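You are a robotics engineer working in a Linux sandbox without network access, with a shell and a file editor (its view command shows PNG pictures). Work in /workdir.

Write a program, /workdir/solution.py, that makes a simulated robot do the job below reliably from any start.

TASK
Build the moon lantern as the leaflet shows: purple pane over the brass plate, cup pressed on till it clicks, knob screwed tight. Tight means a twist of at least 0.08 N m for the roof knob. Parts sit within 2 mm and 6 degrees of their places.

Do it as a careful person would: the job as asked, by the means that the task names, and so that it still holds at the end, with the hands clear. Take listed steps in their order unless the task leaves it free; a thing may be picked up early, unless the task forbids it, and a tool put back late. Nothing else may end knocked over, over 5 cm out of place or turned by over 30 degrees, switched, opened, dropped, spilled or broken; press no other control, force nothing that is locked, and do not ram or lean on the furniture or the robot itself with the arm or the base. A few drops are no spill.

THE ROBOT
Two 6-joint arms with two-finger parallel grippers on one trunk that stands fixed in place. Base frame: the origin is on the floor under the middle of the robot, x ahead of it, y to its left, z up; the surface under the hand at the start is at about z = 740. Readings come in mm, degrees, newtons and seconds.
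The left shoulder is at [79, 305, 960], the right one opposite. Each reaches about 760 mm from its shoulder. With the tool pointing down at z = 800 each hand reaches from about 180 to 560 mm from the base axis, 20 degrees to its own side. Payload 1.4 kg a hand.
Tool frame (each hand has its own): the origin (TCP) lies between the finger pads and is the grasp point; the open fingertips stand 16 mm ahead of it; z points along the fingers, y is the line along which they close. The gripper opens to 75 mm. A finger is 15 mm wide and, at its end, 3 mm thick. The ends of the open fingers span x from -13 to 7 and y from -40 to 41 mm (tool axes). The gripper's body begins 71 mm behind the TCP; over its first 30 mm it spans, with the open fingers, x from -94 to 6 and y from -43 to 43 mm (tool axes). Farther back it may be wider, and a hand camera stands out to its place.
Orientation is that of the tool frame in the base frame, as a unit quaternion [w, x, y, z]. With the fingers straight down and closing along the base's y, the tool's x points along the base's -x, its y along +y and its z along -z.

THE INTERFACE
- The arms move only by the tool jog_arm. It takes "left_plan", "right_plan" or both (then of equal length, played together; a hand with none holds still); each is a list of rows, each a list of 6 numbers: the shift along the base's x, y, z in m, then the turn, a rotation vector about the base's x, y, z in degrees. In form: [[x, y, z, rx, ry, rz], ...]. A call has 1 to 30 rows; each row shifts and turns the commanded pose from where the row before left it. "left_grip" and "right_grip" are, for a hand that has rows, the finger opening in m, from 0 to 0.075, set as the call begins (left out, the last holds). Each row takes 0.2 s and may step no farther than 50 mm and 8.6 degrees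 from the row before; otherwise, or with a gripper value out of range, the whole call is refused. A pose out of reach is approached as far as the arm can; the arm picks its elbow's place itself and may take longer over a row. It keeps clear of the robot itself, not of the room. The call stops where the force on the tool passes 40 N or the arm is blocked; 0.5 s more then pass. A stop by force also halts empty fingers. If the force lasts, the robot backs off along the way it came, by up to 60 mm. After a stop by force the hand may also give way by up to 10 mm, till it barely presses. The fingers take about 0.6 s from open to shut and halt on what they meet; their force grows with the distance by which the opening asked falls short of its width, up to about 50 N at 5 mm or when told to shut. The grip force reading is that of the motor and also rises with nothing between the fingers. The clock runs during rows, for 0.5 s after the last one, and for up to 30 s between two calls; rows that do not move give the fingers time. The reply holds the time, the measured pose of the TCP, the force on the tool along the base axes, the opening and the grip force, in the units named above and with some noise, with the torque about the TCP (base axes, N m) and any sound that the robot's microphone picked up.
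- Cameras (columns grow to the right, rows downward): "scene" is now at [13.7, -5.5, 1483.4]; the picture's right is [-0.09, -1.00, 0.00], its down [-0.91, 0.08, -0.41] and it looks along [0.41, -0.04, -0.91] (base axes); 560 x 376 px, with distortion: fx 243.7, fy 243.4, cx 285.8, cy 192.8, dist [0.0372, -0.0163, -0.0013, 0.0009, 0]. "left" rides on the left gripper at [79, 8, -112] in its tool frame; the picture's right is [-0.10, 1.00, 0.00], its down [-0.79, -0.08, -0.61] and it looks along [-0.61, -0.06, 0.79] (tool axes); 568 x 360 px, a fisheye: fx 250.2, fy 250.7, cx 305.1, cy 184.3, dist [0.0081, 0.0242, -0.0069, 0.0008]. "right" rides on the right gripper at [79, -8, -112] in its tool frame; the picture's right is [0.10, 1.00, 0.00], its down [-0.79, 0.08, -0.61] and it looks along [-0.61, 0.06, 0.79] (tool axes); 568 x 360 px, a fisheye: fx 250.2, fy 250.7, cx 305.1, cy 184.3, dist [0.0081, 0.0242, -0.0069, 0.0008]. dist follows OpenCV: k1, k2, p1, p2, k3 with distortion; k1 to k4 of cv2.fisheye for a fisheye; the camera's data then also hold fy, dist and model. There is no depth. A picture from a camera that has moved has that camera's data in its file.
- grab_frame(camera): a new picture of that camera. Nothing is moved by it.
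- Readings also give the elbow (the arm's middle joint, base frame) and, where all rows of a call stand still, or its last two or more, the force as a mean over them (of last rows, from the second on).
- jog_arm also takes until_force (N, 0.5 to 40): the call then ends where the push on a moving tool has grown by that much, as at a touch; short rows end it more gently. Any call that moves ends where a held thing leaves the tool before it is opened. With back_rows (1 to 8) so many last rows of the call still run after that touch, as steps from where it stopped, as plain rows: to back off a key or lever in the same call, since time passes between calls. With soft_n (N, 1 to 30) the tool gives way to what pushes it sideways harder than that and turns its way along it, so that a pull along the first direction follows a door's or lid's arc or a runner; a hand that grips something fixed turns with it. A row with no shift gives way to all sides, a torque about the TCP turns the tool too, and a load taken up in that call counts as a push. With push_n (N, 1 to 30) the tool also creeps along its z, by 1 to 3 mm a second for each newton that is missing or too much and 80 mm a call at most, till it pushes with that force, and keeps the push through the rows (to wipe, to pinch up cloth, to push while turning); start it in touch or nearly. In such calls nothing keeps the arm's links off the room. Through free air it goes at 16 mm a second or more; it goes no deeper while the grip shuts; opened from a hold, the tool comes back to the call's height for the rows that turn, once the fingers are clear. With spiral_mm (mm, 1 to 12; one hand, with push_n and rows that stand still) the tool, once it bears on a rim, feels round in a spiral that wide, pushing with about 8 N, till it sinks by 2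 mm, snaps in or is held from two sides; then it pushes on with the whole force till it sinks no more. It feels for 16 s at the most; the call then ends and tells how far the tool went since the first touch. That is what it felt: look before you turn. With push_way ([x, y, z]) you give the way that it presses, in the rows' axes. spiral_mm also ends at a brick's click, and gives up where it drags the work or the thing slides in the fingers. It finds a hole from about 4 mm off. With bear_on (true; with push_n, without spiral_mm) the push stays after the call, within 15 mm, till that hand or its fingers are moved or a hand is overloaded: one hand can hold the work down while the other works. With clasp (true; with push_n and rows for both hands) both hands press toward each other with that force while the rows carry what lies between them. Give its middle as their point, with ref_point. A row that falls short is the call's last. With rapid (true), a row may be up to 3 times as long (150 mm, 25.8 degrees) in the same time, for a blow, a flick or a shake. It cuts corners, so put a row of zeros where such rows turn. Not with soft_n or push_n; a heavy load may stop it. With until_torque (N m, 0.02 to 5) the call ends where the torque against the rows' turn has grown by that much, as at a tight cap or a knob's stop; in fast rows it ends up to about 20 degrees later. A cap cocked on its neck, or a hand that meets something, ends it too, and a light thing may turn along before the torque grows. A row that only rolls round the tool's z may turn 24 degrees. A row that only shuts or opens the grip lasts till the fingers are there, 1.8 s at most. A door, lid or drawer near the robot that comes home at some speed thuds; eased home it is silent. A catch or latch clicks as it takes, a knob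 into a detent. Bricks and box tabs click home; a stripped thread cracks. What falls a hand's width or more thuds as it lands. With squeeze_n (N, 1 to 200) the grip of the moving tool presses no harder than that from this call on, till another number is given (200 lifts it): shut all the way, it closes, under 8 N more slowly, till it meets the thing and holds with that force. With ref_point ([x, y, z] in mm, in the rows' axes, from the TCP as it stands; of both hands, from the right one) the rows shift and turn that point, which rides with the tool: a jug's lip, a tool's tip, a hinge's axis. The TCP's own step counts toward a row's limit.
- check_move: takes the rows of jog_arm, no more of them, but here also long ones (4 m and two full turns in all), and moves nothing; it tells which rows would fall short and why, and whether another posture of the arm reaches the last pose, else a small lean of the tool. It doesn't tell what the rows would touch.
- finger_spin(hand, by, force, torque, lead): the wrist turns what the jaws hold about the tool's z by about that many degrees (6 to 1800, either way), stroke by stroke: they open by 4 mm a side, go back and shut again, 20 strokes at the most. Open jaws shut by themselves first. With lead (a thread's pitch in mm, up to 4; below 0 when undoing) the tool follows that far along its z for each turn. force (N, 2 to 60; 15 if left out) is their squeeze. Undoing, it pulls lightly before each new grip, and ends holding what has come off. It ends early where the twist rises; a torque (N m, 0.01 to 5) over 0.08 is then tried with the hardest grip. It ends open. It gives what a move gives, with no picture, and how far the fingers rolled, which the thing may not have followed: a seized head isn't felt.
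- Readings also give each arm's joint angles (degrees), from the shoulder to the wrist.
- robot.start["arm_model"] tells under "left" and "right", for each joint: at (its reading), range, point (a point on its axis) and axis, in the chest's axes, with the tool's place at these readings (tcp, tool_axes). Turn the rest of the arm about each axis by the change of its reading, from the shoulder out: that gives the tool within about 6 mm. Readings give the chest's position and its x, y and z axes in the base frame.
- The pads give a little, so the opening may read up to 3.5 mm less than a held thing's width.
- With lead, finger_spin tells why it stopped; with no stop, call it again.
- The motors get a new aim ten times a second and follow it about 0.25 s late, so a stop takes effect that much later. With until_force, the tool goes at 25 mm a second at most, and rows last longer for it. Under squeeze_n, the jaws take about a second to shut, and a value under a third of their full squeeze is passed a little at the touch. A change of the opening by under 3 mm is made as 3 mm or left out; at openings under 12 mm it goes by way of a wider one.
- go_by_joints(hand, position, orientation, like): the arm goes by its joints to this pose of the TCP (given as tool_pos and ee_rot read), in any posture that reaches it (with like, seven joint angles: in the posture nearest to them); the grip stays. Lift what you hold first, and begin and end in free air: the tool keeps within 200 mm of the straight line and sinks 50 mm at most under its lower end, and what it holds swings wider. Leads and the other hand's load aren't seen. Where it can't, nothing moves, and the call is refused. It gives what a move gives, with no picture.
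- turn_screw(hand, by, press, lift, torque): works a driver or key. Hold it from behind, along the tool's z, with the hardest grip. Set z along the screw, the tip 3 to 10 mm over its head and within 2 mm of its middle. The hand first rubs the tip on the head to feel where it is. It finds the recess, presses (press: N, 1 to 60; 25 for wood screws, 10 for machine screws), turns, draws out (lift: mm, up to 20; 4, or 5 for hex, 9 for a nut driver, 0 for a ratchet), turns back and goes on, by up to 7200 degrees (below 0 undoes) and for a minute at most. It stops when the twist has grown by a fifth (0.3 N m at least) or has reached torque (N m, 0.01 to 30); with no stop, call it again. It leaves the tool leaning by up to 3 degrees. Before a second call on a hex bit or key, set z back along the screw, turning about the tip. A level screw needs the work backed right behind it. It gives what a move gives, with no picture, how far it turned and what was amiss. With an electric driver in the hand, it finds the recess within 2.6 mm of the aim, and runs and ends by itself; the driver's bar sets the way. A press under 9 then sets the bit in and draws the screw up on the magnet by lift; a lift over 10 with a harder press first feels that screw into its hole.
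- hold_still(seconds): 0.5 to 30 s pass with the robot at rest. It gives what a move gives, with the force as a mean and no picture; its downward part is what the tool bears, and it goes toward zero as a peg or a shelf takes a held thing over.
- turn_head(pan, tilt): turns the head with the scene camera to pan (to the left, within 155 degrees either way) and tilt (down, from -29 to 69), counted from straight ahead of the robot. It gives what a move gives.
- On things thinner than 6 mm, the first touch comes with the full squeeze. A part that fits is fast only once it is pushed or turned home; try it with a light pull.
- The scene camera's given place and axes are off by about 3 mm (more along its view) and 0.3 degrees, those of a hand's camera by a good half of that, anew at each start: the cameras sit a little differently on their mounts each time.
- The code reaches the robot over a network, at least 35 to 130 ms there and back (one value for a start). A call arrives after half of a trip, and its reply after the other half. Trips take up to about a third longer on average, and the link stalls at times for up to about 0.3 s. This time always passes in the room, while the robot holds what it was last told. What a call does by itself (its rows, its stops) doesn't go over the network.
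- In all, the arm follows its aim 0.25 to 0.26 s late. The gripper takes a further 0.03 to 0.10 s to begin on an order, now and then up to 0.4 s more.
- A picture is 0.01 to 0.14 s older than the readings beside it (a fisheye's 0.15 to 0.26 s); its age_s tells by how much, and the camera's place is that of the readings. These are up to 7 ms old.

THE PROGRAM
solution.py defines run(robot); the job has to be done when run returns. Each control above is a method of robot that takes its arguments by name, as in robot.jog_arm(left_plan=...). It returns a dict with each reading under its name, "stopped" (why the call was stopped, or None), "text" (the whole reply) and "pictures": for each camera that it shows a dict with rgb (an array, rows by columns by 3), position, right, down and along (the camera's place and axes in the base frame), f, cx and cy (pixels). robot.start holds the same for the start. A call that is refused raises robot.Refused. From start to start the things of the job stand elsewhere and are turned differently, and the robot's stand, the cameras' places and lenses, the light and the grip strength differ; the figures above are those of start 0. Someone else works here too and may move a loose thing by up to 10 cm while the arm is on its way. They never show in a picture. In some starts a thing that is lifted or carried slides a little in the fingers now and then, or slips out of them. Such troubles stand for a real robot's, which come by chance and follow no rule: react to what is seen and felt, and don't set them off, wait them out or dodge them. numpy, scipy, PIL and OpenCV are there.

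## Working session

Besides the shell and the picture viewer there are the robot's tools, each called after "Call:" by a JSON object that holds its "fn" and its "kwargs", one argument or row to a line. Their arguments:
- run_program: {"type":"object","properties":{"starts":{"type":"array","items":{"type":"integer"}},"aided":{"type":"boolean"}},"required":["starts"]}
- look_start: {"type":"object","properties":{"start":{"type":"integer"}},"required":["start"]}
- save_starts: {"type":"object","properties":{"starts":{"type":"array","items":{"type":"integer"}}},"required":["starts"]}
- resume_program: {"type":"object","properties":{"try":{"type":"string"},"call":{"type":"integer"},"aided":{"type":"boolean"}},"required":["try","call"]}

Start 0 reads:
time_s: 0.0
left_tool_pos: [307.1, 375.9, 960.5]
left_ee_rot: [-0.011, -0.006, 1.0, -0.002]
left_contact_force: [0.3, -0.8, 0.0]
left_ft_torque: [-0.04, 0.02, -0.02]
left_width: 75.0
left_gripper_force: 0.0
left_joint angles: [-14.7, 7.7, 0.0, 101.1, 72.6, 90.1, -13.9]
left_elbow: [113.1, 313.9, 1222.2]
right_tool_pos: [362.0, -319.0, 960.9]
right_ee_rot: [0.003, -0.01, 1.0, 0.008]
right_contact_force: [0.6, 0.3, -0.5]
right_ft_torque: [-0.01, 0.0, 0.01]
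right_width: 75.0
right_gripper_force: 0.1
right_joint angles: [-3.5, 16.1, 0.0, 90.4, 73.2, 89.1, -4.6]
right_elbow: [152.9, -306.0, 1213.9]
chest position: [0.1, -0.0, 960.1]
chest axes: [[1.0, 0.0, 0.0], [0.0, 1.0, 0.0], [0.0, 0.0, 1.0]]
head pan, tilt: [-5.3, 65.6]
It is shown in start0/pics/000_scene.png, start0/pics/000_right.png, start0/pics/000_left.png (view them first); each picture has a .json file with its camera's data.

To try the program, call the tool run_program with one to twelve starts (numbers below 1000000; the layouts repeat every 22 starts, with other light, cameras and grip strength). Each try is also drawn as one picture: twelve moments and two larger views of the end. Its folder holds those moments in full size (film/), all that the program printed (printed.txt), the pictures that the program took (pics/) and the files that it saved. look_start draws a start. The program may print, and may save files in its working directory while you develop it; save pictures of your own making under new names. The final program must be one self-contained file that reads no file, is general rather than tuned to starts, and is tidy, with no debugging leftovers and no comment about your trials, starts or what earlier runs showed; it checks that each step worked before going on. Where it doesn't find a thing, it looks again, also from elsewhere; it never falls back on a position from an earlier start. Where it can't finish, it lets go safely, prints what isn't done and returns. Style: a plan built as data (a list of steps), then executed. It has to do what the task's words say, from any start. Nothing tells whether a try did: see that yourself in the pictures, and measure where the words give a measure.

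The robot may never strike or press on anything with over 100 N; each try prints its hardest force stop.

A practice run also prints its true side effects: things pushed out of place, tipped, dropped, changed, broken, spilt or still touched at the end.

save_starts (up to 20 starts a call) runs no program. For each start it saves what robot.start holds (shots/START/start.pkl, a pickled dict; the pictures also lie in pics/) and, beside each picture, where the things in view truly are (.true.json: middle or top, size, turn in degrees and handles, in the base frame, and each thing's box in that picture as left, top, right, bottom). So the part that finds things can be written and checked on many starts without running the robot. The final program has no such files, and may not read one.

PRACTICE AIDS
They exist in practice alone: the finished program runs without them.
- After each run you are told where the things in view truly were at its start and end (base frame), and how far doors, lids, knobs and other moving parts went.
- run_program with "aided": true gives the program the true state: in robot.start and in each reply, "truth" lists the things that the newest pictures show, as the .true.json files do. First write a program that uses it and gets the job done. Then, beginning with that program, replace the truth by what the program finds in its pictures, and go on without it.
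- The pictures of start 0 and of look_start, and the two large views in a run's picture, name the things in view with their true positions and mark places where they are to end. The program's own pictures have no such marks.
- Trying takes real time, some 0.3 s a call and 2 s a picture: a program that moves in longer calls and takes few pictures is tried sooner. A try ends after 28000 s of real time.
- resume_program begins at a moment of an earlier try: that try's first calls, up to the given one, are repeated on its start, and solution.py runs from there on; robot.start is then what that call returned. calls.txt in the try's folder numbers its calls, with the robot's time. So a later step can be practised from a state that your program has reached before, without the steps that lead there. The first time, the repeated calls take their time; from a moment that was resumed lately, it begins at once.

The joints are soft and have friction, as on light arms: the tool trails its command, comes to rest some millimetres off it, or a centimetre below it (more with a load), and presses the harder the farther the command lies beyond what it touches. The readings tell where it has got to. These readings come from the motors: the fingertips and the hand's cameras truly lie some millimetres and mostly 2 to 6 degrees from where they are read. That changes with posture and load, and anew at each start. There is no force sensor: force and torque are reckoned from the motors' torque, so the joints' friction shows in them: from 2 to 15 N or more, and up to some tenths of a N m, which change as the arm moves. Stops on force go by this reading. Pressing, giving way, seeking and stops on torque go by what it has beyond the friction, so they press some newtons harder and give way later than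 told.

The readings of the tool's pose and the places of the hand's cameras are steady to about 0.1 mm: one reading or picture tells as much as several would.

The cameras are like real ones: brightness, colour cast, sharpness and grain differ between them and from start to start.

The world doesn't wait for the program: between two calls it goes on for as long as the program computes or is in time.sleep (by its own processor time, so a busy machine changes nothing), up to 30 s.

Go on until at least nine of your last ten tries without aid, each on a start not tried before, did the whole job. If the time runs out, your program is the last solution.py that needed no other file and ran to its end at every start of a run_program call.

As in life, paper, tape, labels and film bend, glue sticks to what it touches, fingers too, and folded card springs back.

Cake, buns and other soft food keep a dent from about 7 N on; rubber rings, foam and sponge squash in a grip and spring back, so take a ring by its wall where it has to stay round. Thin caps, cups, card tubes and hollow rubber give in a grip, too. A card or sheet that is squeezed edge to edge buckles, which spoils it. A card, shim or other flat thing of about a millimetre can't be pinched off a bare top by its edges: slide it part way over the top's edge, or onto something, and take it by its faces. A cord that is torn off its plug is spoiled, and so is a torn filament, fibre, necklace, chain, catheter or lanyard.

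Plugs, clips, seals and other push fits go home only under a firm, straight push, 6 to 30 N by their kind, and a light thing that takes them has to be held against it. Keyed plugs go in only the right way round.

```bash
cd /workdir; ls -laR . | head -60; cat start0/pics/*.json; nproc; free -g; python3 -c "import cv2,scipy,numpy;print(cv2.__version__,scipy.__version__,numpy.__version__)"; pip list 2>/dev/null
```

```text
.:
total 16
drwxr-xr-x  4 agent agent 4096 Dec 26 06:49 .
drwxr-xr-x 22 root  root  4096 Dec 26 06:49 ..
drwxr-xr-x  2 agent agent 4096 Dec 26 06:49 pics
drwxr-xr-x  3 agent agent 4096 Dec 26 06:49 start0

./pics:
total 8
drwxr-xr-x 2 agent agent 4096 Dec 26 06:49 .
drwxr-xr-x 4 agent agent 4096 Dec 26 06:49 ..

./start0:
total 12
drwxr-xr-x 3 agent agent 4096 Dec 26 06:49 .
drwxr-xr-x 4 agent agent 4096 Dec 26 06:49 ..
drwxr-xr-x 2 agent agent 4096 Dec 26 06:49 pics

./start0/pics:
total 852
drwxr-xr-x 2 agent agent   4096 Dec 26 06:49 .
drwxr-xr-x 3 agent agent   4096 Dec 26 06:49 ..
-rw-r--r-- 1 agent agent    274 Jan  1  1970 000_left.json
-rw-r--r-- 1 agent agent 263601 Jan  1  1970 000_left.png
-rw-r--r-- 1 agent agent    272 Jan  1  1970 000_right.json
-rw-r--r-- 1 agent agent 286536 Jan  1  1970 000_right.png
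-rw-r--r-- 1 agent agent    273 Jan  1  1970 000_scene.json
-rw-r--r-- 1 agent agent 296750 Jan  1  1970 000_scene.png
{"position": [231.6, 383.3, 1074.2], "right": [0.0831, 0.9966, -0.0051], "down": [0.8007, -0.0637, 0.5956], "along": [0.5932, -0.0535, -0.8032], "f": 250.2, "cx": 305.1, "cy": 184.3, "fy": 250.7, "dist": [0.0081, 0.0242, -0.0069, 0.0008], "model": "fisheye", "age_s": 0.191}{"position": [282.9, -329.4, 1072.8], "right": [-0.1176, 0.9929, 0.0145], "down": [0.7804, 0.0835, 0.6197], "along": [0.614, 0.0842, -0.7847], "f": 250.2, "cx": 305.1, "cy": 184.3, "fy": 250.7, "dist": [0.0081, 0.0242, -0.0069, 0.0008], "model": "fisheye", "age_s": 0.223}{"position": [13.7, -5.5, 1483.4], "right": [-0.0927, -0.9957, 0.0], "down": [-0.9068, 0.0844, -0.4131], "along": [0.4113, -0.0383, -0.9107], "f": 243.7, "cx": 285.8, "cy": 192.8, "fy": 243.4, "dist": [0.0372, -0.0163, -0.0013, 0.0009, 0], "model": "radial", "age_s": 0.07}2
               total        used        free      shared  buff/cache   available
Mem:               3           0           3           0           0           3
Swap:              0           0           0
4.12.0 1.16.1 2.3.5
```

View /workdir/start0/pics/000_scene.png

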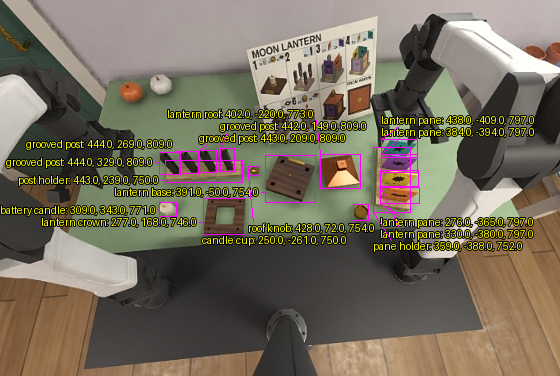

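View /workdir/start0/pics/000_right.png

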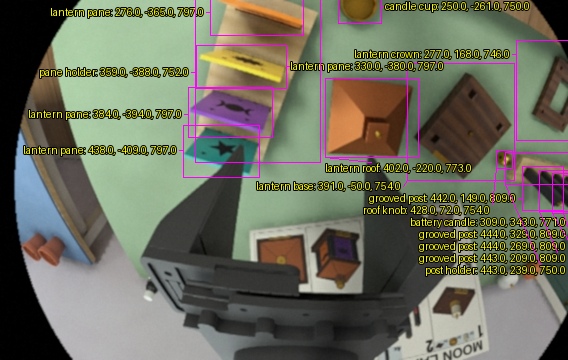

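View /workdir/start0/pics/000_left.png

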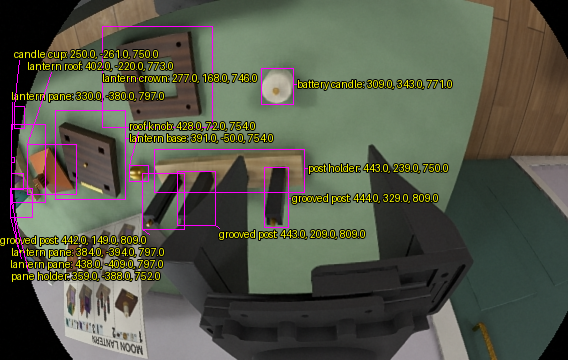

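Call:
{"fn": "save_starts", "kwargs": {
  "starts": [0,1,2,3,4,5,6,7,8,9,10,11,12,13,14,15,16,17,18,19]
}}

```text
shots/0: start.pkl, pics/000_scene.true.json, pics/000_right.true.json, pics/000_left.true.json
shots/1: start.pkl, pics/000_scene.true.json, pics/000_right.true.json, pics/000_left.true.json
shots/2: start.pkl, pics/000_scene.true.json, pics/000_right.true.json, pics/000_left.true.json
shots/3: start.pkl, pics/000_scene.true.json, pics/000_right.true.json, pics/000_left.true.json
shots/4: start.pkl, pics/000_scene.true.json, pics/000_right.true.json, pics/000_left.true.json
shots/5: start.pkl, pics/000_scene.true.json, pics/000_right.true.json, pics/000_left.true.json
shots/6: start.pkl, pics/000_scene.true.json, pics/000_right.true.json, pics/000_left.true.json
shots/7: start.pkl, pics/000_scene.true.json, pics/000_right.true.json, pics/000_left.true.json
shots/8: start.pkl, pics/000_scene.true.json, pics/000_right.true.json, pics/000_left.true.json
shots/9: start.pkl, pics/000_scene.true.json, pics/000_right.true.json, pics/000_left.true.json
shots/10: start.pkl, pics/000_scene.true.json, pics/000_right.true.json, pics/000_left.true.json
shots/11: start.pkl, pics/000_scene.true.json, pics/000_right.true.json, pics/000_left.true.json
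shots/12: start.pkl, pics/000_scene.true.json, pics/000_right.true.json, pics/000_left.true.json
shots/13: start.pkl, pics/000_scene.true.json, pics/000_right.true.json, pics/000_left.true.json
shots/14: start.pkl, pics/000_scene.true.json, pics/000_right.true.json, pics/000_left.true.json
shots/15: start.pkl, pics/000_scene.true.json, pics/000_right.true.json, pics/000_left.true.json
shots/16: start.pkl, pics/000_scene.true.json, pics/000_right.true.json, pics/000_left.true.json
shots/17: start.pkl, pics/000_scene.true.json, pics/000_right.true.json, pics/000_left.true.json
shots/18: start.pkl, pics/000_scene.true.json, pics/000_right.true.json, pics/000_left.true.json
shots/19: start.pkl, pics/000_scene.true.json, pics/000_right.true.json, pics/000_left.true.json
```

Call:
{"fn": "save_starts", "kwargs": {
  "starts": [20,21]
}}

```text
shots/20: start.pkl, pics/000_scene.true.json, pics/000_right.true.json, pics/000_left.true.json
shots/21: start.pkl, pics/000_scene.true.json, pics/000_right.true.json, pics/000_left.true.json
```

```bash
cd /workdir; ls -R shots/0; cat shots/0/pics/000_scene.true.json; python3 -c "
import pickle
s=pickle.load(open('shots/0/start.pkl','rb'))
for k,v in s.items():
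    if k=='pictures':
        for c,p in v.items(): print(c,{a:(b if a!='rgb' else b.shape) for a,b in p.items()})
    else: print(k,':',v)
"
```

```text
shots/0:
pics
start.pkl

shots/0/pics:
000_left.json
000_left.png
000_left.true.json
000_right.json
000_right.png
000_right.true.json
000_scene.json
000_scene.png
000_scene.true.json
{"time_s": 0.0, "things": [{"name": "lantern base", "centre": [391.0, -50.0, 754.0], "size": [132.0, 132.0, 28.0], "yaw": 65.0, "tilt": 0, "foot_top_z": [740.0, 768.0], "box": [265, 155, 315, 202]}, {"name": "battery candle", "centre": [309.0, 343.0, 771.0], "size": [37.0, 37.0, 62.0], "yaw": -12.0, "tilt": 0, "foot_top_z": [740.0, 802.0], "box": [159, 202, 176, 216]}, {"name": "grooved post", "centre": [444.0, 329.0, 809.0], "size": [20.0, 20.0, 122.0], "yaw": -91.0, "tilt": 0, "foot_top_z": [748.0, 870.0], "box": [159, 152, 180, 174]}, {"name": "grooved post", "centre": [444.0, 269.0, 809.0], "size": [20.0, 20.0, 122.0], "yaw": -1.0, "tilt": 0, "foot_top_z": [748.0, 870.0], "box": [179, 151, 198, 173]}, {"name": "grooved post", "centre": [443.0, 209.0, 809.0], "size": [20.0, 20.0, 122.0], "yaw": -91.0, "tilt": 0, "foot_top_z": [748.0, 870.0], "box": [199, 150, 216, 172]}, {"name": "grooved post", "centre": [442.0, 149.0, 809.0], "size": [20.0, 20.0, 122.0], "yaw": -1.0, "tilt": 0, "foot_top_z": [748.0, 870.0], "box": [220, 148, 234, 171]}, {"name": "lantern pane", "centre": [384.0, -394.0, 797.0], "size": [79.0, 4.0, 98.0], "yaw": -105.0, "tilt": 2, "foot_top_z": [748.0, 846.0], "box": [381, 154, 417, 172]}, {"name": "lantern pane", "centre": [276.0, -365.0, 797.0], "size": [79.0, 4.0, 98.0], "yaw": -105.0, "tilt": 3, "foot_top_z": [748.0, 846.0], "box": [380, 187, 419, 203]}, {"name": "lantern pane", "centre": [438.0, -409.0, 797.0], "size":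 [79.0, 4.0, 98.0], "yaw": -105.0, "tilt": 2, "foot_top_z": [748.0, 846.0], "box": [381, 139, 417, 157]}, {"name": "lantern pane", "centre": [330.0, -380.0, 797.0], "size": [79.0, 4.0, 98.0], "yaw": -105.0, "tilt": 2, "foot_top_z": [748.0, 846.0], "box": [380, 170, 418, 186]}, {"name": "lantern crown", "centre": [277.0, 168.0, 746.0], "size": [120.0, 120.0, 12.0], "yaw": -95.0, "tilt": 0, "foot_top_z": [740.0, 752.0], "box": [203, 198, 245, 234]}, {"name": "lantern roof", "centre": [402.0, -220.0, 773.0], "size": [112.0, 112.0, 67.0], "yaw": -86.0, "tilt": 0, "foot_top_z": [740.0, 807.0], "box": [320, 154, 360, 188]}, {"name": "candle cup", "centre": [250.0, -261.0, 750.0], "size": [44.0, 44.0, 20.0], "yaw": 2.0, "tilt": 0, "foot_top_z": [740.0, 760.0], "box": [353, 204, 368, 220]}, {"name": "roof knob", "centre": [428.0, 72.0, 754.0], "size": [28.0, 28.0, 35.0], "yaw": 83.0, "tilt": 90, "foot_top_z": [740.0, 768.0], "box": [248, 166, 259, 175]}, {"name": "pane holder", "centre": [359.0, -388.0, 752.0], "size": [104.0, 216.0, 24.0], "yaw": -105.0, "tilt": 0, "foot_top_z": [740.0, 764.0], "box": [373, 147, 410, 212]}, {"name": "post holder", "centre": [443.0, 239.0, 750.0], "size": [250.0, 56.0, 20.0], "yaw": -91.0, "tilt": 0, "foot_top_z": [740.0, 760.0], "box": [165, 160, 242, 182]}]}stopped : None
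text : time_s: 0.0
left_tool_pos: [307.1, 375.9, 960.5]
left_ee_rot: [-0.011, -0.006, 1.0, -0.002]
left_contact_force: [0.3, -0.8, 0.0]
left_ft_torque: [-0.04, 0.02, -0.02]
left_width: 75.0
left_gripper_force: 0.0
left_joint angles: [-14.7, 7.7, 0.0, 101.1, 72.6, 90.1, -13.9]
left_elbow: [113.1, 313.9, 1222.2]
right_tool_pos: [362.0, -319.0, 960.9]
right_ee_rot: [0.003, -0.01, 1.0, 0.008]
right_contact_force: [0.6, 0.3, -0.5]
right_ft_torque: [-0.01, 0.0, 0.01]
right_width: 75.0
right_gripper_force: 0.1
right_joint angles: [-3.5, 16.1, 0.0, 90.4, 73.2, 89.1, -4.6]
right_elbow: [152.9, -306.0, 1213.9]
chest position: [0.1, -0.0, 960.1]
chest axes: [[1.0, 0.0, 0.0], [0.0, 1.0, 0.0], [0.0, 0.0, 1.0]]
head pan, tilt: [-5.3, 65.6]
time_s : 0.0
left_tool_pos : [307.1, 375.9, 960.5]
left_ee_rot : [-0.011, -0.006, 1.0, -0.002]
left_contact_force : [0.3, -0.8, 0.0]
left_ft_torque : [-0.04, 0.02, -0.02]
left_width : 75.0
left_gripper_force : 0.0
left_joint angles : [-14.7, 7.7, 0.0, 101.1, 72.6, 90.1, -13.9]
left_elbow : [113.1, 313.9, 1222.2]
right_tool_pos : [362.0, -319.0, 960.9]
right_ee_rot : [0.003, -0.01, 1.0, 0.008]
right_contact_force : [0.6, 0.3, -0.5]
right_ft_torque : [-0.01, 0.0, 0.01]
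right_width : 75.0
right_gripper_force : 0.1
right_joint angles : [-3.5, 16.1, 0.0, 90.4, 73.2, 89.1, -4.6]
right_elbow : [152.9, -306.0, 1213.9]
chest position : [0.1, -0.0, 960.1]
chest axes : [[1.0, 0.0, 0.0], [0.0, 1.0, 0.0], [0.0, 0.0, 1.0]]
head pan, tilt : [-5.3, 65.6]
scene {'position': array([  13.7,   -5.5, 1483.4]), 'right': array([-0.0927, -0.9957,  0.    ]), 'down': array([-0.9068,  0.0844, -0.4131]), 'along': array([ 0.4113, -0.0383, -0.9107]), 'f': 243.7, 'cx': 285.8, 'cy': 192.8, 'fy': 243.4, 'dist': array([ 0.0372, -0.0163, -0.0013,  0.0009,  0.    ]), 'model': 'radial', 'age_s': 0.07, 'rgb': (376, 560, 3)}
right {'position': array([ 282.9, -329.4, 1072.8]), 'right': array([-0.1176,  0.9929,  0.0145]), 'down': array([0.7804, 0.0835, 0.6197]), 'along': array([ 0.614 ,  0.0842, -0.7847]), 'f': 250.2, 'cx': 305.1, 'cy': 184.3, 'fy': 250.7, 'dist': array([ 0.0081,  0.0242, -0.0069,  0.0008]), 'model': 'fisheye', 'age_s': 0.223, 'rgb': (360, 568, 3)}
left {'position': array([ 231.6,  383.3, 1074.2]), 'right': array([ 0.0831,  0.9966, -0.0051]), 'down': array([ 0.8007, -0.0637,  0.5956]), 'along': array([ 0.5932, -0.0535, -0.8032]), 'f': 250.2, 'cx': 305.1, 'cy': 184.3, 'fy': 250.7, 'dist': array([ 0.0081,  0.0242, -0.0069,  0.0008]), 'model': 'fisheye', 'age_s': 0.191, 'rgb': (360, 568, 3)}
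arm_model : {'left': {'at': [-14.65, 7.66, 0.0, 101.06, 72.58, 90.13, -13.93], 'range': [[-148.0, 173.0], [-88.0, 118.0], [0.0, 0.0], [2.0, 175.0], [-88.0, 88.0], [2.0, 178.0], [-118.0, 118.0]], 'point': [[60.0, 300.0, -40.9], [79.4, 305.0, 0.0], [79.4, 305.0, 0.0], [113.4, 313.9, 261.6], [356.5, 377.5, 239.8], [393.1, 387.1, 164.9], [354.1, 377.0, 130.6]], 'axis': [[0.0, 0.0, -1.0], [-0.2529, 0.9675, 0.0], [0.0, 0.0, 0.0], [-0.2529, 0.9675, 0.0], [-0.2529, 0.9675, 0.0], [0.9672, 0.2528, -0.0227], [0.0226, 0.0035, 0.9997]], 'slides': [False, False, False, False, False, False, False], 'tcp': [307.2, 375.9, 0.6], 'tool_axes': [[-0.9997, -0.0125, 0.0226], [-0.0126, 0.9999, -0.0033], [-0.0226, -0.0035, -0.9997]]}, 'right': {'at': [-3.47, 16.14, 0.0, 90.38, 73.15, 89.1, -4.55], 'range': [[-148.0, 173.0], [-88.0, 118.0], [0.0, 0.0], [2.0, 175.0], [-88.0, 88.0], [2.0, 178.0], [-118.0, 118.0]], 'point': [[60.0, -300.0, -40.9], [80.0, -301.2, 0.0], [80.0, -301.2, 0.0], [153.2, -305.6, 253.6], [404.7, -320.9, 241.5], [444.5, -323.3, 167.7], [405.3, -320.4, 132.2]], 'axis': [[0.0, 0.0, 1.0], [0.0606, 0.9982, 0.0], [0.0, 0.0, 0.0], [0.0606, 0.9982, 0.0], [0.0606, 0.9982, 0.0], [-0.9981, 0.0606, -0.0057], [0.0067, 0.0153, -0.9999]], 'slides': [False, False, False, False, False, False, False], 'tcp': [362.2, -319.2, 0.9], 'tool_axes': [[-0.9998, -0.0188, -0.007], [-0.019, 0.9997, 0.0151], [0.0067, 0.0153, -0.9999]]}}
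```

```bash
cd /workdir; mkdir -p v; cat > crop.py <<'E'
import sys,cv2
p,x0,y0,x1,y1,s,o=sys.argv[1],*map(int,sys.argv[2:7]),sys.argv[7]
im=cv2.imread(p)[y0:y1,x0:x1]
cv2.imwrite(o,cv2.resize(im,None,fx=s,fy=s,interpolation=cv2.INTER_CUBIC))
E
python3 crop.py shots/0/pics/000_scene.png 140 10 440 250 4 v/a.png
python3 - <<'E'
import json,glob
for s in range(22):
    t=json.load(open(f'shots/{s}/pics/000_scene.true.json'))['things']
    print(s,' | '.join(f"{x['name'].split()[-1] if 'holder' not in x['name'] else x['name']} {x['centre'][0]:.0f},{x['centre'][1]:.0f},{x['centre'][2]:.0f} y{x['yaw']:.0f} t{x['tilt']}" for x in t))
    print('   ',sorted(set((x['name'],tuple(x['size'])) for x in t)))
E
```

```text
0 base 391,-50,754 y65 t0 | candle 309,343,771 y-12 t0 | post 444,329,809 y-91 t0 | post 444,269,809 y-1 t0 | post 443,209,809 y-91 t0 | post 442,149,809 y-1 t0 | pane 384,-394,797 y-105 t2 | pane 276,-365,797 y-105 t3 | pane 438,-409,797 y-105 t2 | pane 330,-380,797 y-105 t2 | crown 277,168,746 y-95 t0 | roof 402,-220,773 y-86 t0 | cup 250,-261,750 y2 t0 | knob 428,72,754 y83 t90 | pane holder 359,-388,752 y-105 t0 | post holder 443,239,750 y-91 t0
    [('battery candle', (37.0, 37.0, 62.0)), ('candle cup', (44.0, 44.0, 20.0)), ('grooved post', (20.0, 20.0, 122.0)), ('lantern base', (132.0, 132.0, 28.0)), ('lantern crown', (120.0, 120.0, 12.0)), ('lantern pane', (79.0, 4.0, 98.0)), ('lantern roof', (112.0, 112.0, 67.0)), ('pane holder', (104.0, 216.0, 24.0)), ('post holder', (250.0, 56.0, 20.0)), ('roof knob', (28.0, 28.0, 35.0))]
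1 base 458,-39,754 y-173 t0 | candle 303,327,771 y126 t0 | post 459,320,809 y-67 t0 | post 482,264,809 y23 t0 | post 506,209,809 y-67 t0 | post 529,154,809 y23 t0 | pane 407,-357,797 y-100 t2 | pane 296,-337,797 y-100 t3 | pane 462,-367,797 y-100 t2 | pane 352,-347,797 y-100 t2 | crown 332,173,746 y-97 t0 | roof 395,-195,773 y83 t0 | cup 318,-54,750 y15 t0 | knob 400,403,754 y-4 t90 | pane holder 381,-353,752 y-100 t0 | post holder 494,237,750 y-67 t0
    [('battery candle', (37.0, 37.0, 62.0)), ('candle cup', (44.0, 44.0, 20.0)), ('grooved post', (20.0, 20.0, 122.0)), ('lantern base', (132.0, 132.0, 28.0)), ('lantern crown', (120.0, 120.0, 12.0)), ('lantern pane', (79.0, 4.0, 98.0)), ('lantern roof', (112.0, 112.0, 67.0)), ('pane holder', (104.0, 216.0, 24.0)), ('post holder', (250.0, 56.0, 20.0)), ('roof knob', (28.0, 28.0, 35.0))]
2 base 347,-39,754 y171 t0 | candle 272,364,771 y82 t0 | post 358,305,809 y-90 t0 | post 358,245,809 y0 t0 | post 358,185,809 y-90 t0 | post 358,125,809 y0 t0 | pane 420,-378,797 y-88 t2 | pane 308,-382,797 y-88 t3 | pane 476,-376,797 y-88 t2 | pane 364,-380,797 y-88 t2 | crown 223,154,746 y-111 t0 | roof 246,-227,773 y-32 t0 | cup 423,-218,750 y-39 t0 | knob 341,389,754 y-4 t90 | post holder 358,215,750 y-90 t0 | pane holder 394,-379,752 y-88 t0
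    [('battery candle', (37.0, 37.0, 62.0)), ('candle cup', (44.0, 44.0, 20.0)), ('grooved post', (20.0, 20.0, 122.0)), ('lantern base', (132.0, 132.0, 28.0)), ('lantern crown', (120.0, 120.0, 12.0)), ('lantern pane', (79.0, 4.0, 98.0)), ('lantern roof', (112.0, 112.0, 67.0)), ('pane holder', (104.0, 216.0, 24.0)), ('post holder', (250.0, 56.0, 20.0)), ('roof knob', (28.0, 28.0, 35.0))]
3 base 540,86,754 y179 t0 | candle 567,241,771 y-177 t0 | post 467,409,809 y-91 t0 | post 465,349,809 y-1 t0 | post 464,289,809 y-91 t0 | post 463,229,809 y-1 t0 | pane 431,-274,797 y-88 t2 | pane 319,-277,797 y-88 t3 | pane 487,-272,797 y-88 t2 | pane 375,-275,797 y-88 t2 | crown 350,185,746 y-94 t0 | roof 481,-99,773 y78 t0 | cup 319,13,750 y9 t0 | knob 306,418,754 y-100 t90 | pane holder 405,-274,752 y-88 t0 | post holder 465,319,750 y-91 t0
    [('battery candle', (37.0, 37.0, 62.0)), ('candle cup', (44.0, 44.0, 20.0)), ('grooved post', (20.0, 20.0, 122.0)), ('lantern base', (132.0, 132.0, 28.0)), ('lantern crown', (120.0, 120.0, 12.0)), ('lantern pane', (79.0, 4.0, 98.0)), ('lantern roof', (112.0, 112.0, 67.0)), ('pane holder', (104.0, 216.0, 24.0)), ('post holder', (250.0, 56.0, 20.0)), ('roof knob', (28.0, 28.0, 35.0))]
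4 base 438,-22,754 y171 t0 | candle 456,436,771 y-174 t0 | post 561,261,809 y-90 t0 | post 561,201,809 y0 t0 | post 561,141,809 y-90 t0 | post 561,81,809 y0 t0 | pane 528,-384,797 y-65 t2 | pane 427,-431,797 y-65 t3 | pane 579,-361,797 y-65 t2 | pane 478,-408,797 y-65 t2 | crown 399,214,746 y-172 t0 | roof 357,-221,773 y101 t0 | cup 558,-97,750 y-15 t0 | knob 395,367,754 y-95 t90 | pane holder 505,-395,752 y-65 t0 | post holder 561,171,750 y-90 t0
    [('battery candle', (37.0, 37.0, 62.0)), ('candle cup', (44.0, 44.0, 20.0)), ('grooved post', (20.0, 20.0, 122.0)), ('lantern base', (132.0, 132.0, 28.0)), ('lantern crown', (120.0, 120.0, 12.0)), ('lantern pane', (79.0, 4.0, 98.0)), ('lantern roof', (112.0, 112.0, 67.0)), ('pane holder', (104.0, 216.0, 24.0)), ('post holder', (250.0, 56.0, 20.0)), ('roof knob', (28.0, 28.0, 35.0))]
5 base 534,98,754 y167 t0 | candle 340,394,771 y120 t0 | post 614,472,809 y-91 t0 | post 613,412,809 y-1 t0 | post 612,352,809 y-91 t0 | post 611,292,809 y-1 t0 | pane 537,-253,797 y-89 t2 | pane 425,-254,797 y-89 t3 | pane 593,-252,797 y-89 t2 | pane 481,-253,797 y-89 t2 | crown 427,264,746 y-80 t0 | roof 482,-105,773 y-93 t0 | cup 381,74,750 y-76 t0 | knob 497,563,754 y-29 t90 | pane holder 511,-253,752 y-89 t0 | post holder 613,382,750 y-91 t0
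    [('battery candle', (37.0, 37.0, 62.0)), ('candle cup', (44.0, 44.0, 20.0)), ('grooved post', (20.0, 20.0, 122.0)), ('lantern base', (132.0, 132.0, 28.0)), ('lantern crown', (120.0, 120.0, 12.0)), ('lantern pane', (79.0, 4.0, 98.0)), ('lantern roof', (112.0, 112.0, 67.0)), ('pane holder', (104.0, 216.0, 24.0)), ('post holder', (250.0, 56.0, 20.0)), ('roof knob', (28.0, 28.0, 35.0))]
6 base 486,122,754 y61 t0 | candle 359,499,771 y10 t0 | post 550,503,809 y-87 t0 | post 553,443,809 y3 t0 | post 556,383,809 y-87 t0 | post 560,323,809 y3 t0 | pane 466,-198,797 y-70 t2 | pane 361,-236,797 y-70 t3 | pane 519,-179,797 y-70 t2 | pane 413,-217,797 y-70 t2 | crown 372,373,746 y24 t0 | roof 312,149,773 y-164 t0 | cup 316,-36,750 y4 t0 | knob 332,588,754 y5 t90 | pane holder 442,-207,752 y-70 t0 | post holder 555,413,750 y-87 t0
    [('battery candle', (37.0, 37.0, 62.0)), ('candle cup', (44.0, 44.0, 20.0)), ('grooved post', (20.0, 20.0, 122.0)), ('lantern base', (132.0, 132.0, 28.0)), ('lantern crown', (120.0, 120.0, 12.0)), ('lantern pane', (79.0, 4.0, 98.0)), ('lantern roof', (112.0, 112.0, 67.0)), ('pane holder', (104.0, 216.0, 24.0)), ('post holder', (250.0, 56.0, 20.0)), ('roof knob', (28.0, 28.0, 35.0))]
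7 base 504,79,754 y93 t0 | candle 587,227,771 y26 t0 | post 491,389,809 y-101 t0 | post 479,330,809 y-11 t0 | post 468,271,809 y-101 t0 | post 456,212,809 y-11 t0 | pane 602,-302,797 y-98 t2 | pane 491,-287,797 y-98 t3 | pane 658,-309,797 y-98 t2 | pane 547,-295,797 y-98 t2 | crown 521,573,746 y42 t0 | roof 477,-140,773 y-79 t0 | cup 637,-81,750 y-22 t0 | knob 654,359,754 y40 t90 | post holder 473,300,750 y-101 t0 | pane holder 576,-299,752 y-98 t0
    [('battery candle', (37.0, 37.0, 62.0)), ('candle cup', (44.0, 44.0, 20.0)), ('grooved post', (20.0, 20.0, 122.0)), ('lantern base', (132.0, 132.0, 28.0)), ('lantern crown', (120.0, 120.0, 12.0)), ('lantern pane', (79.0, 4.0, 98.0)), ('lantern roof', (112.0, 112.0, 67.0)), ('pane holder', (104.0, 216.0, 24.0)), ('post holder', (250.0, 56.0, 20.0)), ('roof knob', (28.0, 28.0, 35.0))]
8 base 526,102,754 y85 t0 | candle 393,519,771 y33 t0 | post 553,497,809 y-90 t0 | post 553,437,809 y0 t0 | post 553,377,809 y-90 t0 | post 553,317,809 y0 t0 | pane 503,-245,797 y-105 t2 | pane 395,-217,797 y-105 t3 | pane 557,-259,797 y-105 t2 | pane 449,-231,797 y-105 t2 | crown 411,303,746 y-124 t0 | roof 465,-77,773 y177 t0 | cup 611,-49,750 y-57 t0 | knob 637,209,754 y42 t90 | pane holder 478,-239,752 y-105 t0 | post holder 553,407,750 y-90 t0
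    [('battery candle', (37.0, 37.0, 62.0)), ('candle cup', (44.0, 44.0, 20.0)), ('grooved post', (20.0, 20.0, 122.0)), ('lantern base', (132.0, 132.0, 28.0)), ('lantern crown', (120.0, 120.0, 12.0)), ('lantern pane', (79.0, 4.0, 98.0)), ('lantern roof', (112.0, 112.0, 67.0)), ('pane holder', (104.0, 216.0, 24.0)), ('post holder', (250.0, 56.0, 20.0)), ('roof knob', (28.0, 28.0, 35.0))]
9 base 495,2,754 y-93 t0 | candle 378,329,771 y-126 t0 | post 533,340,809 y-90 t0 | post 534,280,809 y0 t0 | post 534,220,809 y-90 t0 | post 534,160,809 y0 t0 | pane 492,-357,797 y-108 t2 | pane 385,-321,797 y-108 t3 | pane 545,-374,797 y-108 t2 | pane 438,-339,797 y-108 t2 | crown 405,180,746 y-76 t0 | roof 490,-165,773 y10 t0 | cup 360,-169,750 y121 t0 | knob 620,162,754 y88 t90 | pane holder 467,-349,752 y-108 t0 | post holder 534,250,750 y-90 t0
    [('battery candle', (37.0, 37.0, 62.0)), ('candle cup', (44.0, 44.0, 20.0)), ('grooved post', (20.0, 20.0, 122.0)), ('lantern base', (132.0, 132.0, 28.0)), ('lantern crown', (120.0, 120.0, 12.0)), ('lantern pane', (79.0, 4.0, 98.0)), ('lantern roof', (112.0, 112.0, 67.0)), ('pane holder', (104.0, 216.0, 24.0)), ('post holder', (250.0, 56.0, 20.0)), ('roof knob', (28.0, 28.0, 35.0))]
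10 base 349,-140,754 y-164 t0 | candle 493,359,771 y178 t0 | post 527,246,809 y-112 t0 | post 505,191,809 y-22 t0 | post 483,135,809 y-112 t0 | post 460,79,809 y-22 t0 | pane 461,-454,797 y-108 t2 | pane 355,-419,797 y-108 t3 | pane 515,-471,797 y-108 t2 | pane 408,-436,797 y-108 t2 | crown 323,77,746 y-95 t0 | roof 543,-221,773 y-13 t0 | cup 323,-306,750 y56 t0 | knob 317,284,754 y-6 t90 | pane holder 437,-446,752 y-108 t0 | post holder 494,163,750 y-112 t0
    [('battery candle', (37.0, 37.0, 62.0)), ('candle cup', (44.0, 44.0, 20.0)), ('grooved post', (20.0, 20.0, 122.0)), ('lantern base', (132.0, 132.0, 28.0)), ('lantern crown', (120.0, 120.0, 12.0)), ('lantern pane', (79.0, 4.0, 98.0)), ('lantern roof', (112.0, 112.0, 67.0)), ('pane holder', (104.0, 216.0, 24.0)), ('post holder', (250.0, 56.0, 20.0)), ('roof knob', (28.0, 28.0, 35.0))]
11 base 527,26,754 y82 t0 | candle 336,395,771 y88 t0 | post 545,380,809 y-73 t0 | post 562,322,809 y17 t0 | post 580,265,809 y-73 t0 | post 597,207,809 y17 t0 | pane 464,-358,797 y-108 t2 | pane 358,-323,797 y-108 t3 | pane 518,-376,797 y-108 t2 | pane 411,-341,797 y-108 t2 | crown 403,268,746 y-30 t0 | roof 549,-140,773 y69 t0 | cup 342,-69,750 y-17 t0 | knob 466,441,754 y-14 t90 | pane holder 440,-350,752 y-108 t0 | post holder 571,293,750 y-73 t0
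    [('battery candle', (37.0, 37.0, 62.0)), ('candle cup', (44.0, 44.0, 20.0)), ('grooved post', (20.0, 20.0, 122.0)), ('lantern base', (132.0, 132.0, 28.0)), ('lantern crown', (120.0, 120.0, 12.0)), ('lantern pane', (79.0, 4.0, 98.0)), ('lantern roof', (112.0, 112.0, 67.0)), ('pane holder', (104.0, 216.0, 24.0)), ('post holder', (250.0, 56.0, 20.0)), ('roof knob', (28.0, 28.0, 35.0))]
12 base 450,-210,754 y77 t0 | candle 679,119,771 y127 t0 | post 558,305,809 y-90 t0 | post 558,245,809 y0 t0 | post 558,185,809 y-90 t0 | post 558,125,809 y0 t0 | pane 526,-376,797 y-88 t2 | pane 414,-380,797 y-88 t3 | pane 582,-374,797 y-88 t2 | pane 470,-378,797 y-88 t2 | crown 465,-26,746 y-120 t0 | roof 638,-219,773 y136 t0 | cup 370,215,750 y-128 t0 | knob 474,330,754 y41 t90 | pane holder 500,-377,752 y-88 t0 | post holder 558,215,750 y-90 t0
    [('battery candle', (37.0, 37.0, 62.0)), ('candle cup', (44.0, 44.0, 20.0)), ('grooved post', (20.0, 20.0, 122.0)), ('lantern base', (132.0, 132.0, 28.0)), ('lantern crown', (120.0, 120.0, 12.0)), ('lantern pane', (79.0, 4.0, 98.0)), ('lantern roof', (112.0, 112.0, 67.0)), ('pane holder', (104.0, 216.0, 24.0)), ('post holder', (250.0, 56.0, 20.0)), ('roof knob', (28.0, 28.0, 35.0))]
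13 base 487,-3,754 y-92 t0 | candle 319,488,771 y59 t0 | post 436,315,809 y-93 t0 | post 432,255,809 y-3 t0 | post 428,195,809 y-93 t0 | post 425,135,809 y-3 t0 | pane 514,-392,797 y-111 t2 | pane 409,-353,797 y-111 t3 | pane 567,-412,797 y-111 t2 | pane 462,-373,797 y-111 t2 | crown 310,65,746 y-178 t0 | roof 452,-184,773 y63 t0 | cup 578,113,750 y50 t0 | knob 404,441,754 y-37 t90 | pane holder 490,-383,752 y-111 t0 | post holder 430,225,750 y-93 t0
    [('battery candle', (37.0, 37.0, 62.0)), ('candle cup', (44.0, 44.0, 20.0)), ('grooved post', (20.0, 20.0, 122.0)), ('lantern base', (132.0, 132.0, 28.0)), ('lantern crown', (120.0, 120.0, 12.0)), ('lantern pane', (79.0, 4.0, 98.0)), ('lantern roof', (112.0, 112.0, 67.0)), ('pane holder', (104.0, 216.0, 24.0)), ('post holder', (250.0, 56.0, 20.0)), ('roof knob', (28.0, 28.0, 35.0))]
14 base 356,50,754 y91 t0 | candle 654,278,771 y174 t0 | post 479,351,809 y-97 t0 | post 471,291,809 y-7 t0 | post 463,232,809 y-97 t0 | post 456,172,809 y-7 t0 | pane 499,-276,797 y-92 t2 | pane 387,-273,797 y-92 t3 | pane 555,-278,797 y-92 t2 | pane 443,-275,797 y-92 t2 | crown 341,288,746 y-86 t0 | roof 472,-127,773 y-94 t0 | cup 490,72,750 y-111 t0 | knob 474,513,754 y123 t90 | pane holder 473,-275,752 y-92 t0 | post holder 467,262,750 y-97 t0
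    [('battery candle', (37.0, 37.0, 62.0)), ('candle cup', (44.0, 44.0, 20.0)), ('grooved post', (20.0, 20.0, 122.0)), ('lantern base', (132.0, 132.0, 28.0)), ('lantern crown', (120.0, 120.0, 12.0)), ('lantern pane', (79.0, 4.0, 98.0)), ('lantern roof', (112.0, 112.0, 67.0)), ('pane holder', (104.0, 216.0, 24.0)), ('post holder', (250.0, 56.0, 20.0)), ('roof knob', (28.0, 28.0, 35.0))]
15 base 480,-35,754 y-21 t0 | candle 307,335,771 y60 t0 | post 464,281,809 y-92 t0 | post 462,221,809 y-2 t0 | post 459,161,809 y-92 t0 | post 457,101,809 y-2 t0 | pane 468,-399,797 y-80 t2 | pane 357,-419,797 y-80 t3 | pane 523,-389,797 y-80 t2 | pane 412,-409,797 y-80 t2 | crown 342,181,746 y93 t0 | roof 522,-223,773 y-139 t0 | cup 336,-196,750 y99 t0 | knob 325,13,754 y19 t90 | pane holder 442,-404,752 y-80 t0 | post holder 461,191,750 y-92 t0
    [('battery candle', (37.0, 37.0, 62.0)), ('candle cup', (44.0, 44.0, 20.0)), ('grooved post', (20.0, 20.0, 122.0)), ('lantern base', (132.0, 132.0, 28.0)), ('lantern crown', (120.0, 120.0, 12.0)), ('lantern pane', (79.0, 4.0, 98.0)), ('lantern roof', (112.0, 112.0, 67.0)), ('pane holder', (104.0, 216.0, 24.0)), ('post holder', (250.0, 56.0, 20.0)), ('roof knob', (28.0, 28.0, 35.0))]
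16 base 551,-71,754 y-56 t0 | candle 322,241,771 y-77 t0 | post 571,254,809 y-78 t0 | post 583,195,809 y12 t0 | post 596,136,809 y-78 t0 | post 608,77,809 y12 t0 | pane 477,-412,797 y-115 t2 | pane 376,-364,797 y-115 t3 | pane 528,-436,797 y-115 t2 | pane 427,-388,797 y-115 t2 | crown 447,163,746 y-94 t0 | roof 494,-234,773 y-2 t0 | cup 388,-145,750 y-40 t0 | knob 538,349,754 y-33 t90 | pane holder 454,-401,752 y-115 t0 | post holder 590,165,750 y-78 t0
    [('battery candle', (37.0, 37.0, 62.0)), ('candle cup', (44.0, 44.0, 20.0)), ('grooved post', (20.0, 20.0, 122.0)), ('lantern base', (132.0, 132.0, 28.0)), ('lantern crown', (120.0, 120.0, 12.0)), ('lantern pane', (79.0, 4.0, 98.0)), ('lantern roof', (112.0, 112.0, 67.0)), ('pane holder', (104.0, 216.0, 24.0)), ('post holder', (250.0, 56.0, 20.0)), ('roof knob', (28.0, 28.0, 35.0))]
17 base 490,0,754 y-90 t0 | candle 499,400,771 y-122 t0 | post 526,299,809 y-90 t0 | post 526,239,809 y0 t0 | post 526,179,809 y-90 t0 | post 526,119,809 y0 t0 | pane 500,-311,797 y-90 t2 | pane 388,-310,797 y-90 t3 | pane 556,-311,797 y-90 t2 | pane 444,-311,797 y-90 t2 | crown 385,195,746 y30 t0 | roof 471,-164,773 y-139 t0 | cup 356,26,750 y75 t0 | knob 616,144,754 y-12 t90 | pane holder 474,-311,752 y-90 t0 | post holder 526,209,750 y-90 t0
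    [('battery candle', (37.0, 37.0, 62.0)), ('candle cup', (44.0, 44.0, 20.0)), ('grooved post', (20.0, 20.0, 122.0)), ('lantern base', (132.0, 132.0, 28.0)), ('lantern crown', (120.0, 120.0, 12.0)), ('lantern pane', (79.0, 4.0, 98.0)), ('lantern roof', (112.0, 112.0, 67.0)), ('pane holder', (104.0, 216.0, 24.0)), ('post holder', (250.0, 56.0, 20.0)), ('roof knob', (28.0, 28.0, 35.0))]
18 base 583,1,754 y5 t0 | candle 404,475,771 y32 t0 | post 408,294,809 y-107 t0 | post 390,236,809 y-17 t0 | post 373,179,809 y-107 t0 | post 356,121,809 y-17 t0 | pane 499,-345,797 y-67 t2 | pane 395,-388,797 y-67 t3 | pane 550,-323,797 y-67 t2 | pane 447,-366,797 y-67 t2 | crown 586,213,746 y72 t0 | roof 498,-159,773 y-89 t0 | cup 391,2,750 y102 t0 | knob 527,383,754 y-8 t90 | pane holder 475,-355,752 y-67 t0 | post holder 382,207,750 y-107 t0
    [('battery candle', (37.0, 37.0, 62.0)), ('candle cup', (44.0, 44.0, 20.0)), ('grooved post', (20.0, 20.0, 122.0)), ('lantern base', (132.0, 132.0, 28.0)), ('lantern crown', (120.0, 120.0, 12.0)), ('lantern pane', (79.0, 4.0, 98.0)), ('lantern roof', (112.0, 112.0, 67.0)), ('pane holder', (104.0, 216.0, 24.0)), ('post holder', (250.0, 56.0, 20.0)), ('roof knob', (28.0, 28.0, 35.0))]
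19 base 440,50,754 y-90 t0 | candle 315,355,771 y112 t0 | post 454,380,809 y-88 t0 | post 456,320,809 y2 t0 | post 458,260,809 y-88 t0 | post 459,200,809 y2 t0 | pane 447,-284,797 y-86 t2 | pane 335,-292,797 y-86 t3 | pane 503,-280,797 y-86 t2 | pane 391,-288,797 y-86 t2 | crown 346,217,746 y86 t0 | roof 552,-102,773 y-180 t0 | cup 558,329,750 y8 t0 | knob 422,484,754 y-58 t90 | pane holder 421,-286,752 y-86 t0 | post holder 457,290,750 y-88 t0
    [('battery candle', (37.0, 37.0, 62.0)), ('candle cup', (44.0, 44.0, 20.0)), ('grooved post', (20.0, 20.0, 122.0)), ('lantern base', (132.0, 132.0, 28.0)), ('lantern crown', (120.0, 120.0, 12.0)), ('lantern pane', (79.0, 4.0, 98.0)), ('lantern roof', (112.0, 112.0, 67.0)), ('pane holder', (104.0, 216.0, 24.0)), ('post holder', (250.0, 56.0, 20.0)), ('roof knob', (28.0, 28.0, 35.0))]
20 base 363,-17,754 y-79 t0 | candle 414,400,771 y-57 t0 | post 392,311,809 y-92 t0 | post 390,251,809 y-2 t0 | post 388,191,809 y-92 t0 | post 386,131,809 y-2 t0 | pane 447,-378,797 y-92 t2 | pane 335,-373,797 y-92 t3 | pane 503,-380,797 y-92 t2 | pane 391,-376,797 y-92 t2 | crown 268,357,746 y175 t0 | roof 425,-204,773 y137 t0 | cup 534,-72,750 y-100 t0 | knob 500,11,754 y-64 t90 | pane holder 421,-377,752 y-92 t0 | post holder 389,221,750 y-92 t0
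    [('battery candle', (37.0, 37.0, 62.0)), ('candle cup', (44.0, 44.0, 20.0)), ('grooved post', (20.0, 20.0, 122.0)), ('lantern base', (132.0, 132.0, 28.0)), ('lantern crown', (120.0, 120.0, 12.0)), ('lantern pane', (79.0, 4.0, 98.0)), ('lantern roof', (112.0, 112.0, 67.0)), ('pane holder', (104.0, 216.0, 24.0)), ('post holder', (250.0, 56.0, 20.0)), ('roof knob', (28.0, 28.0, 35.0))]
21 base 528,-73,754 y-9 t0 | candle 372,195,771 y55 t0 | post 536,298,809 y-113 t0 | post 512,242,809 y-23 t0 | post 489,187,809 y-113 t0 | post 465,132,809 y-23 t0 | pane 440,-385,797 y-70 t2 | pane 334,-423,797 y-70 t3 | pane 492,-366,797 y-70 t2 | pane 387,-404,797 y-70 t2 | crown 338,72,746 y96 t0 | roof 372,-194,773 y-172 t0 | cup 241,-74,750 y-163 t0 | knob 430,393,754 y-100 t90 | pane holder 415,-394,752 y-70 t0 | post holder 501,215,750 y-113 t0
    [('battery candle', (37.0, 37.0, 62.0)), ('candle cup', (44.0, 44.0, 20.0)), ('grooved post', (20.0, 20.0, 122.0)), ('lantern base', (132.0, 132.0, 28.0)), ('lantern crown', (120.0, 120.0, 12.0)), ('lantern pane', (79.0, 4.0, 98.0)), ('lantern roof', (112.0, 112.0, 67.0)), ('pane holder', (104.0, 216.0, 24.0)), ('post holder', (250.0, 56.0, 20.0)), ('roof knob', (28.0, 28.0, 35.0))]
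```

View /workdir/v/a.png

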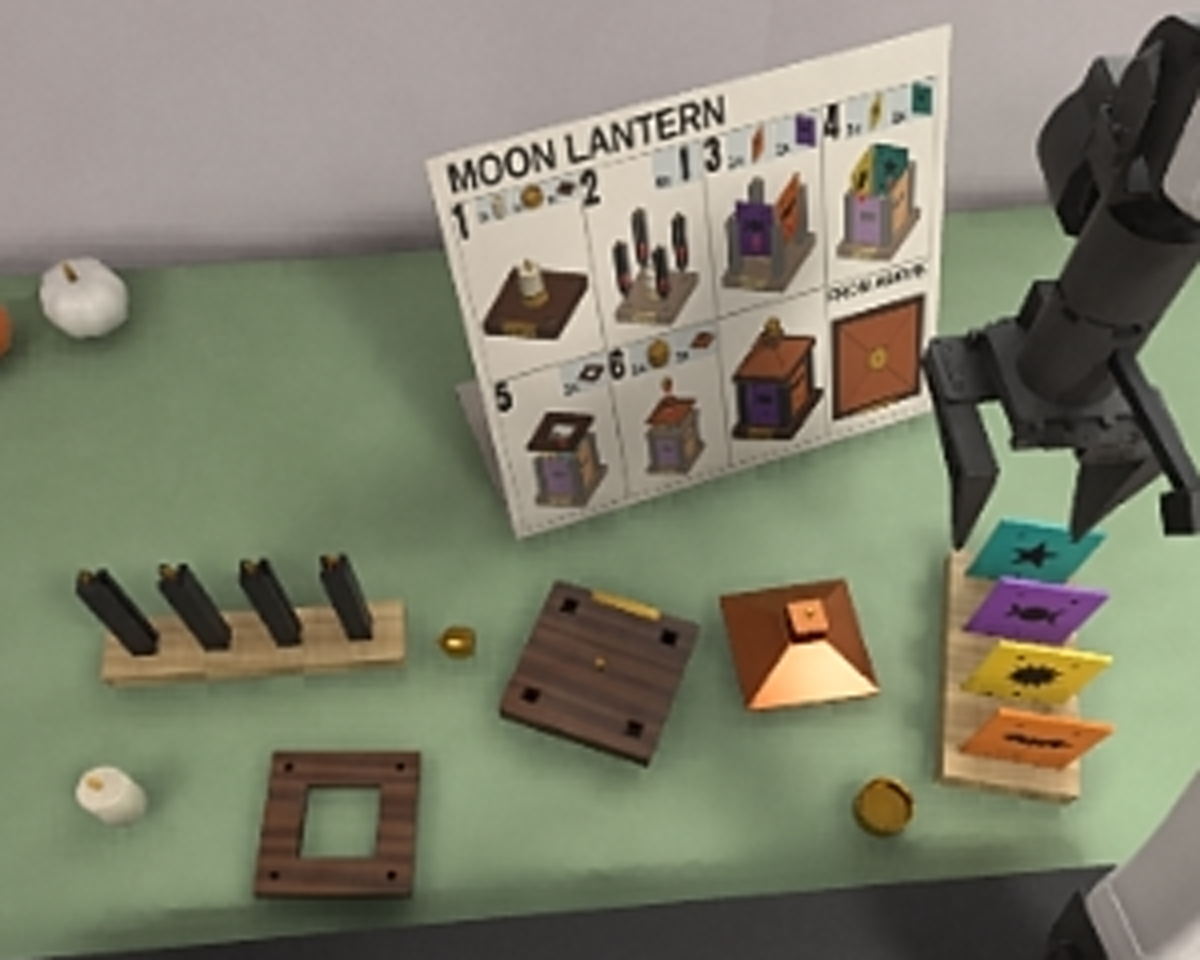

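```bash
cd /workdir; python3 - <<'E'
import cv2,numpy as np
for k,ss in enumerate([range(0,6),range(6,12),range(12,18),range(18,22)]):
    ims=[cv2.imread(f'shots/{s}/pics/000_scene.png')[0:280,60:520] for s in ss]
    ims=[cv2.putText(cv2.resize(i,None,fx=1.7,fy=1.7,interpolation=cv2.INTER_CUBIC),str(s),(10,30),0,1,(0,0,255),2) for i,s in zip(ims,ss)]
    while len(ims)<6: ims.append(ims[0]*0)
    cv2.imwrite(f'v/m{k}.png',np.vstack([np.hstack(ims[i:i+2]) for i in (0,2,4)]))
E
```

```text
(no output)
```

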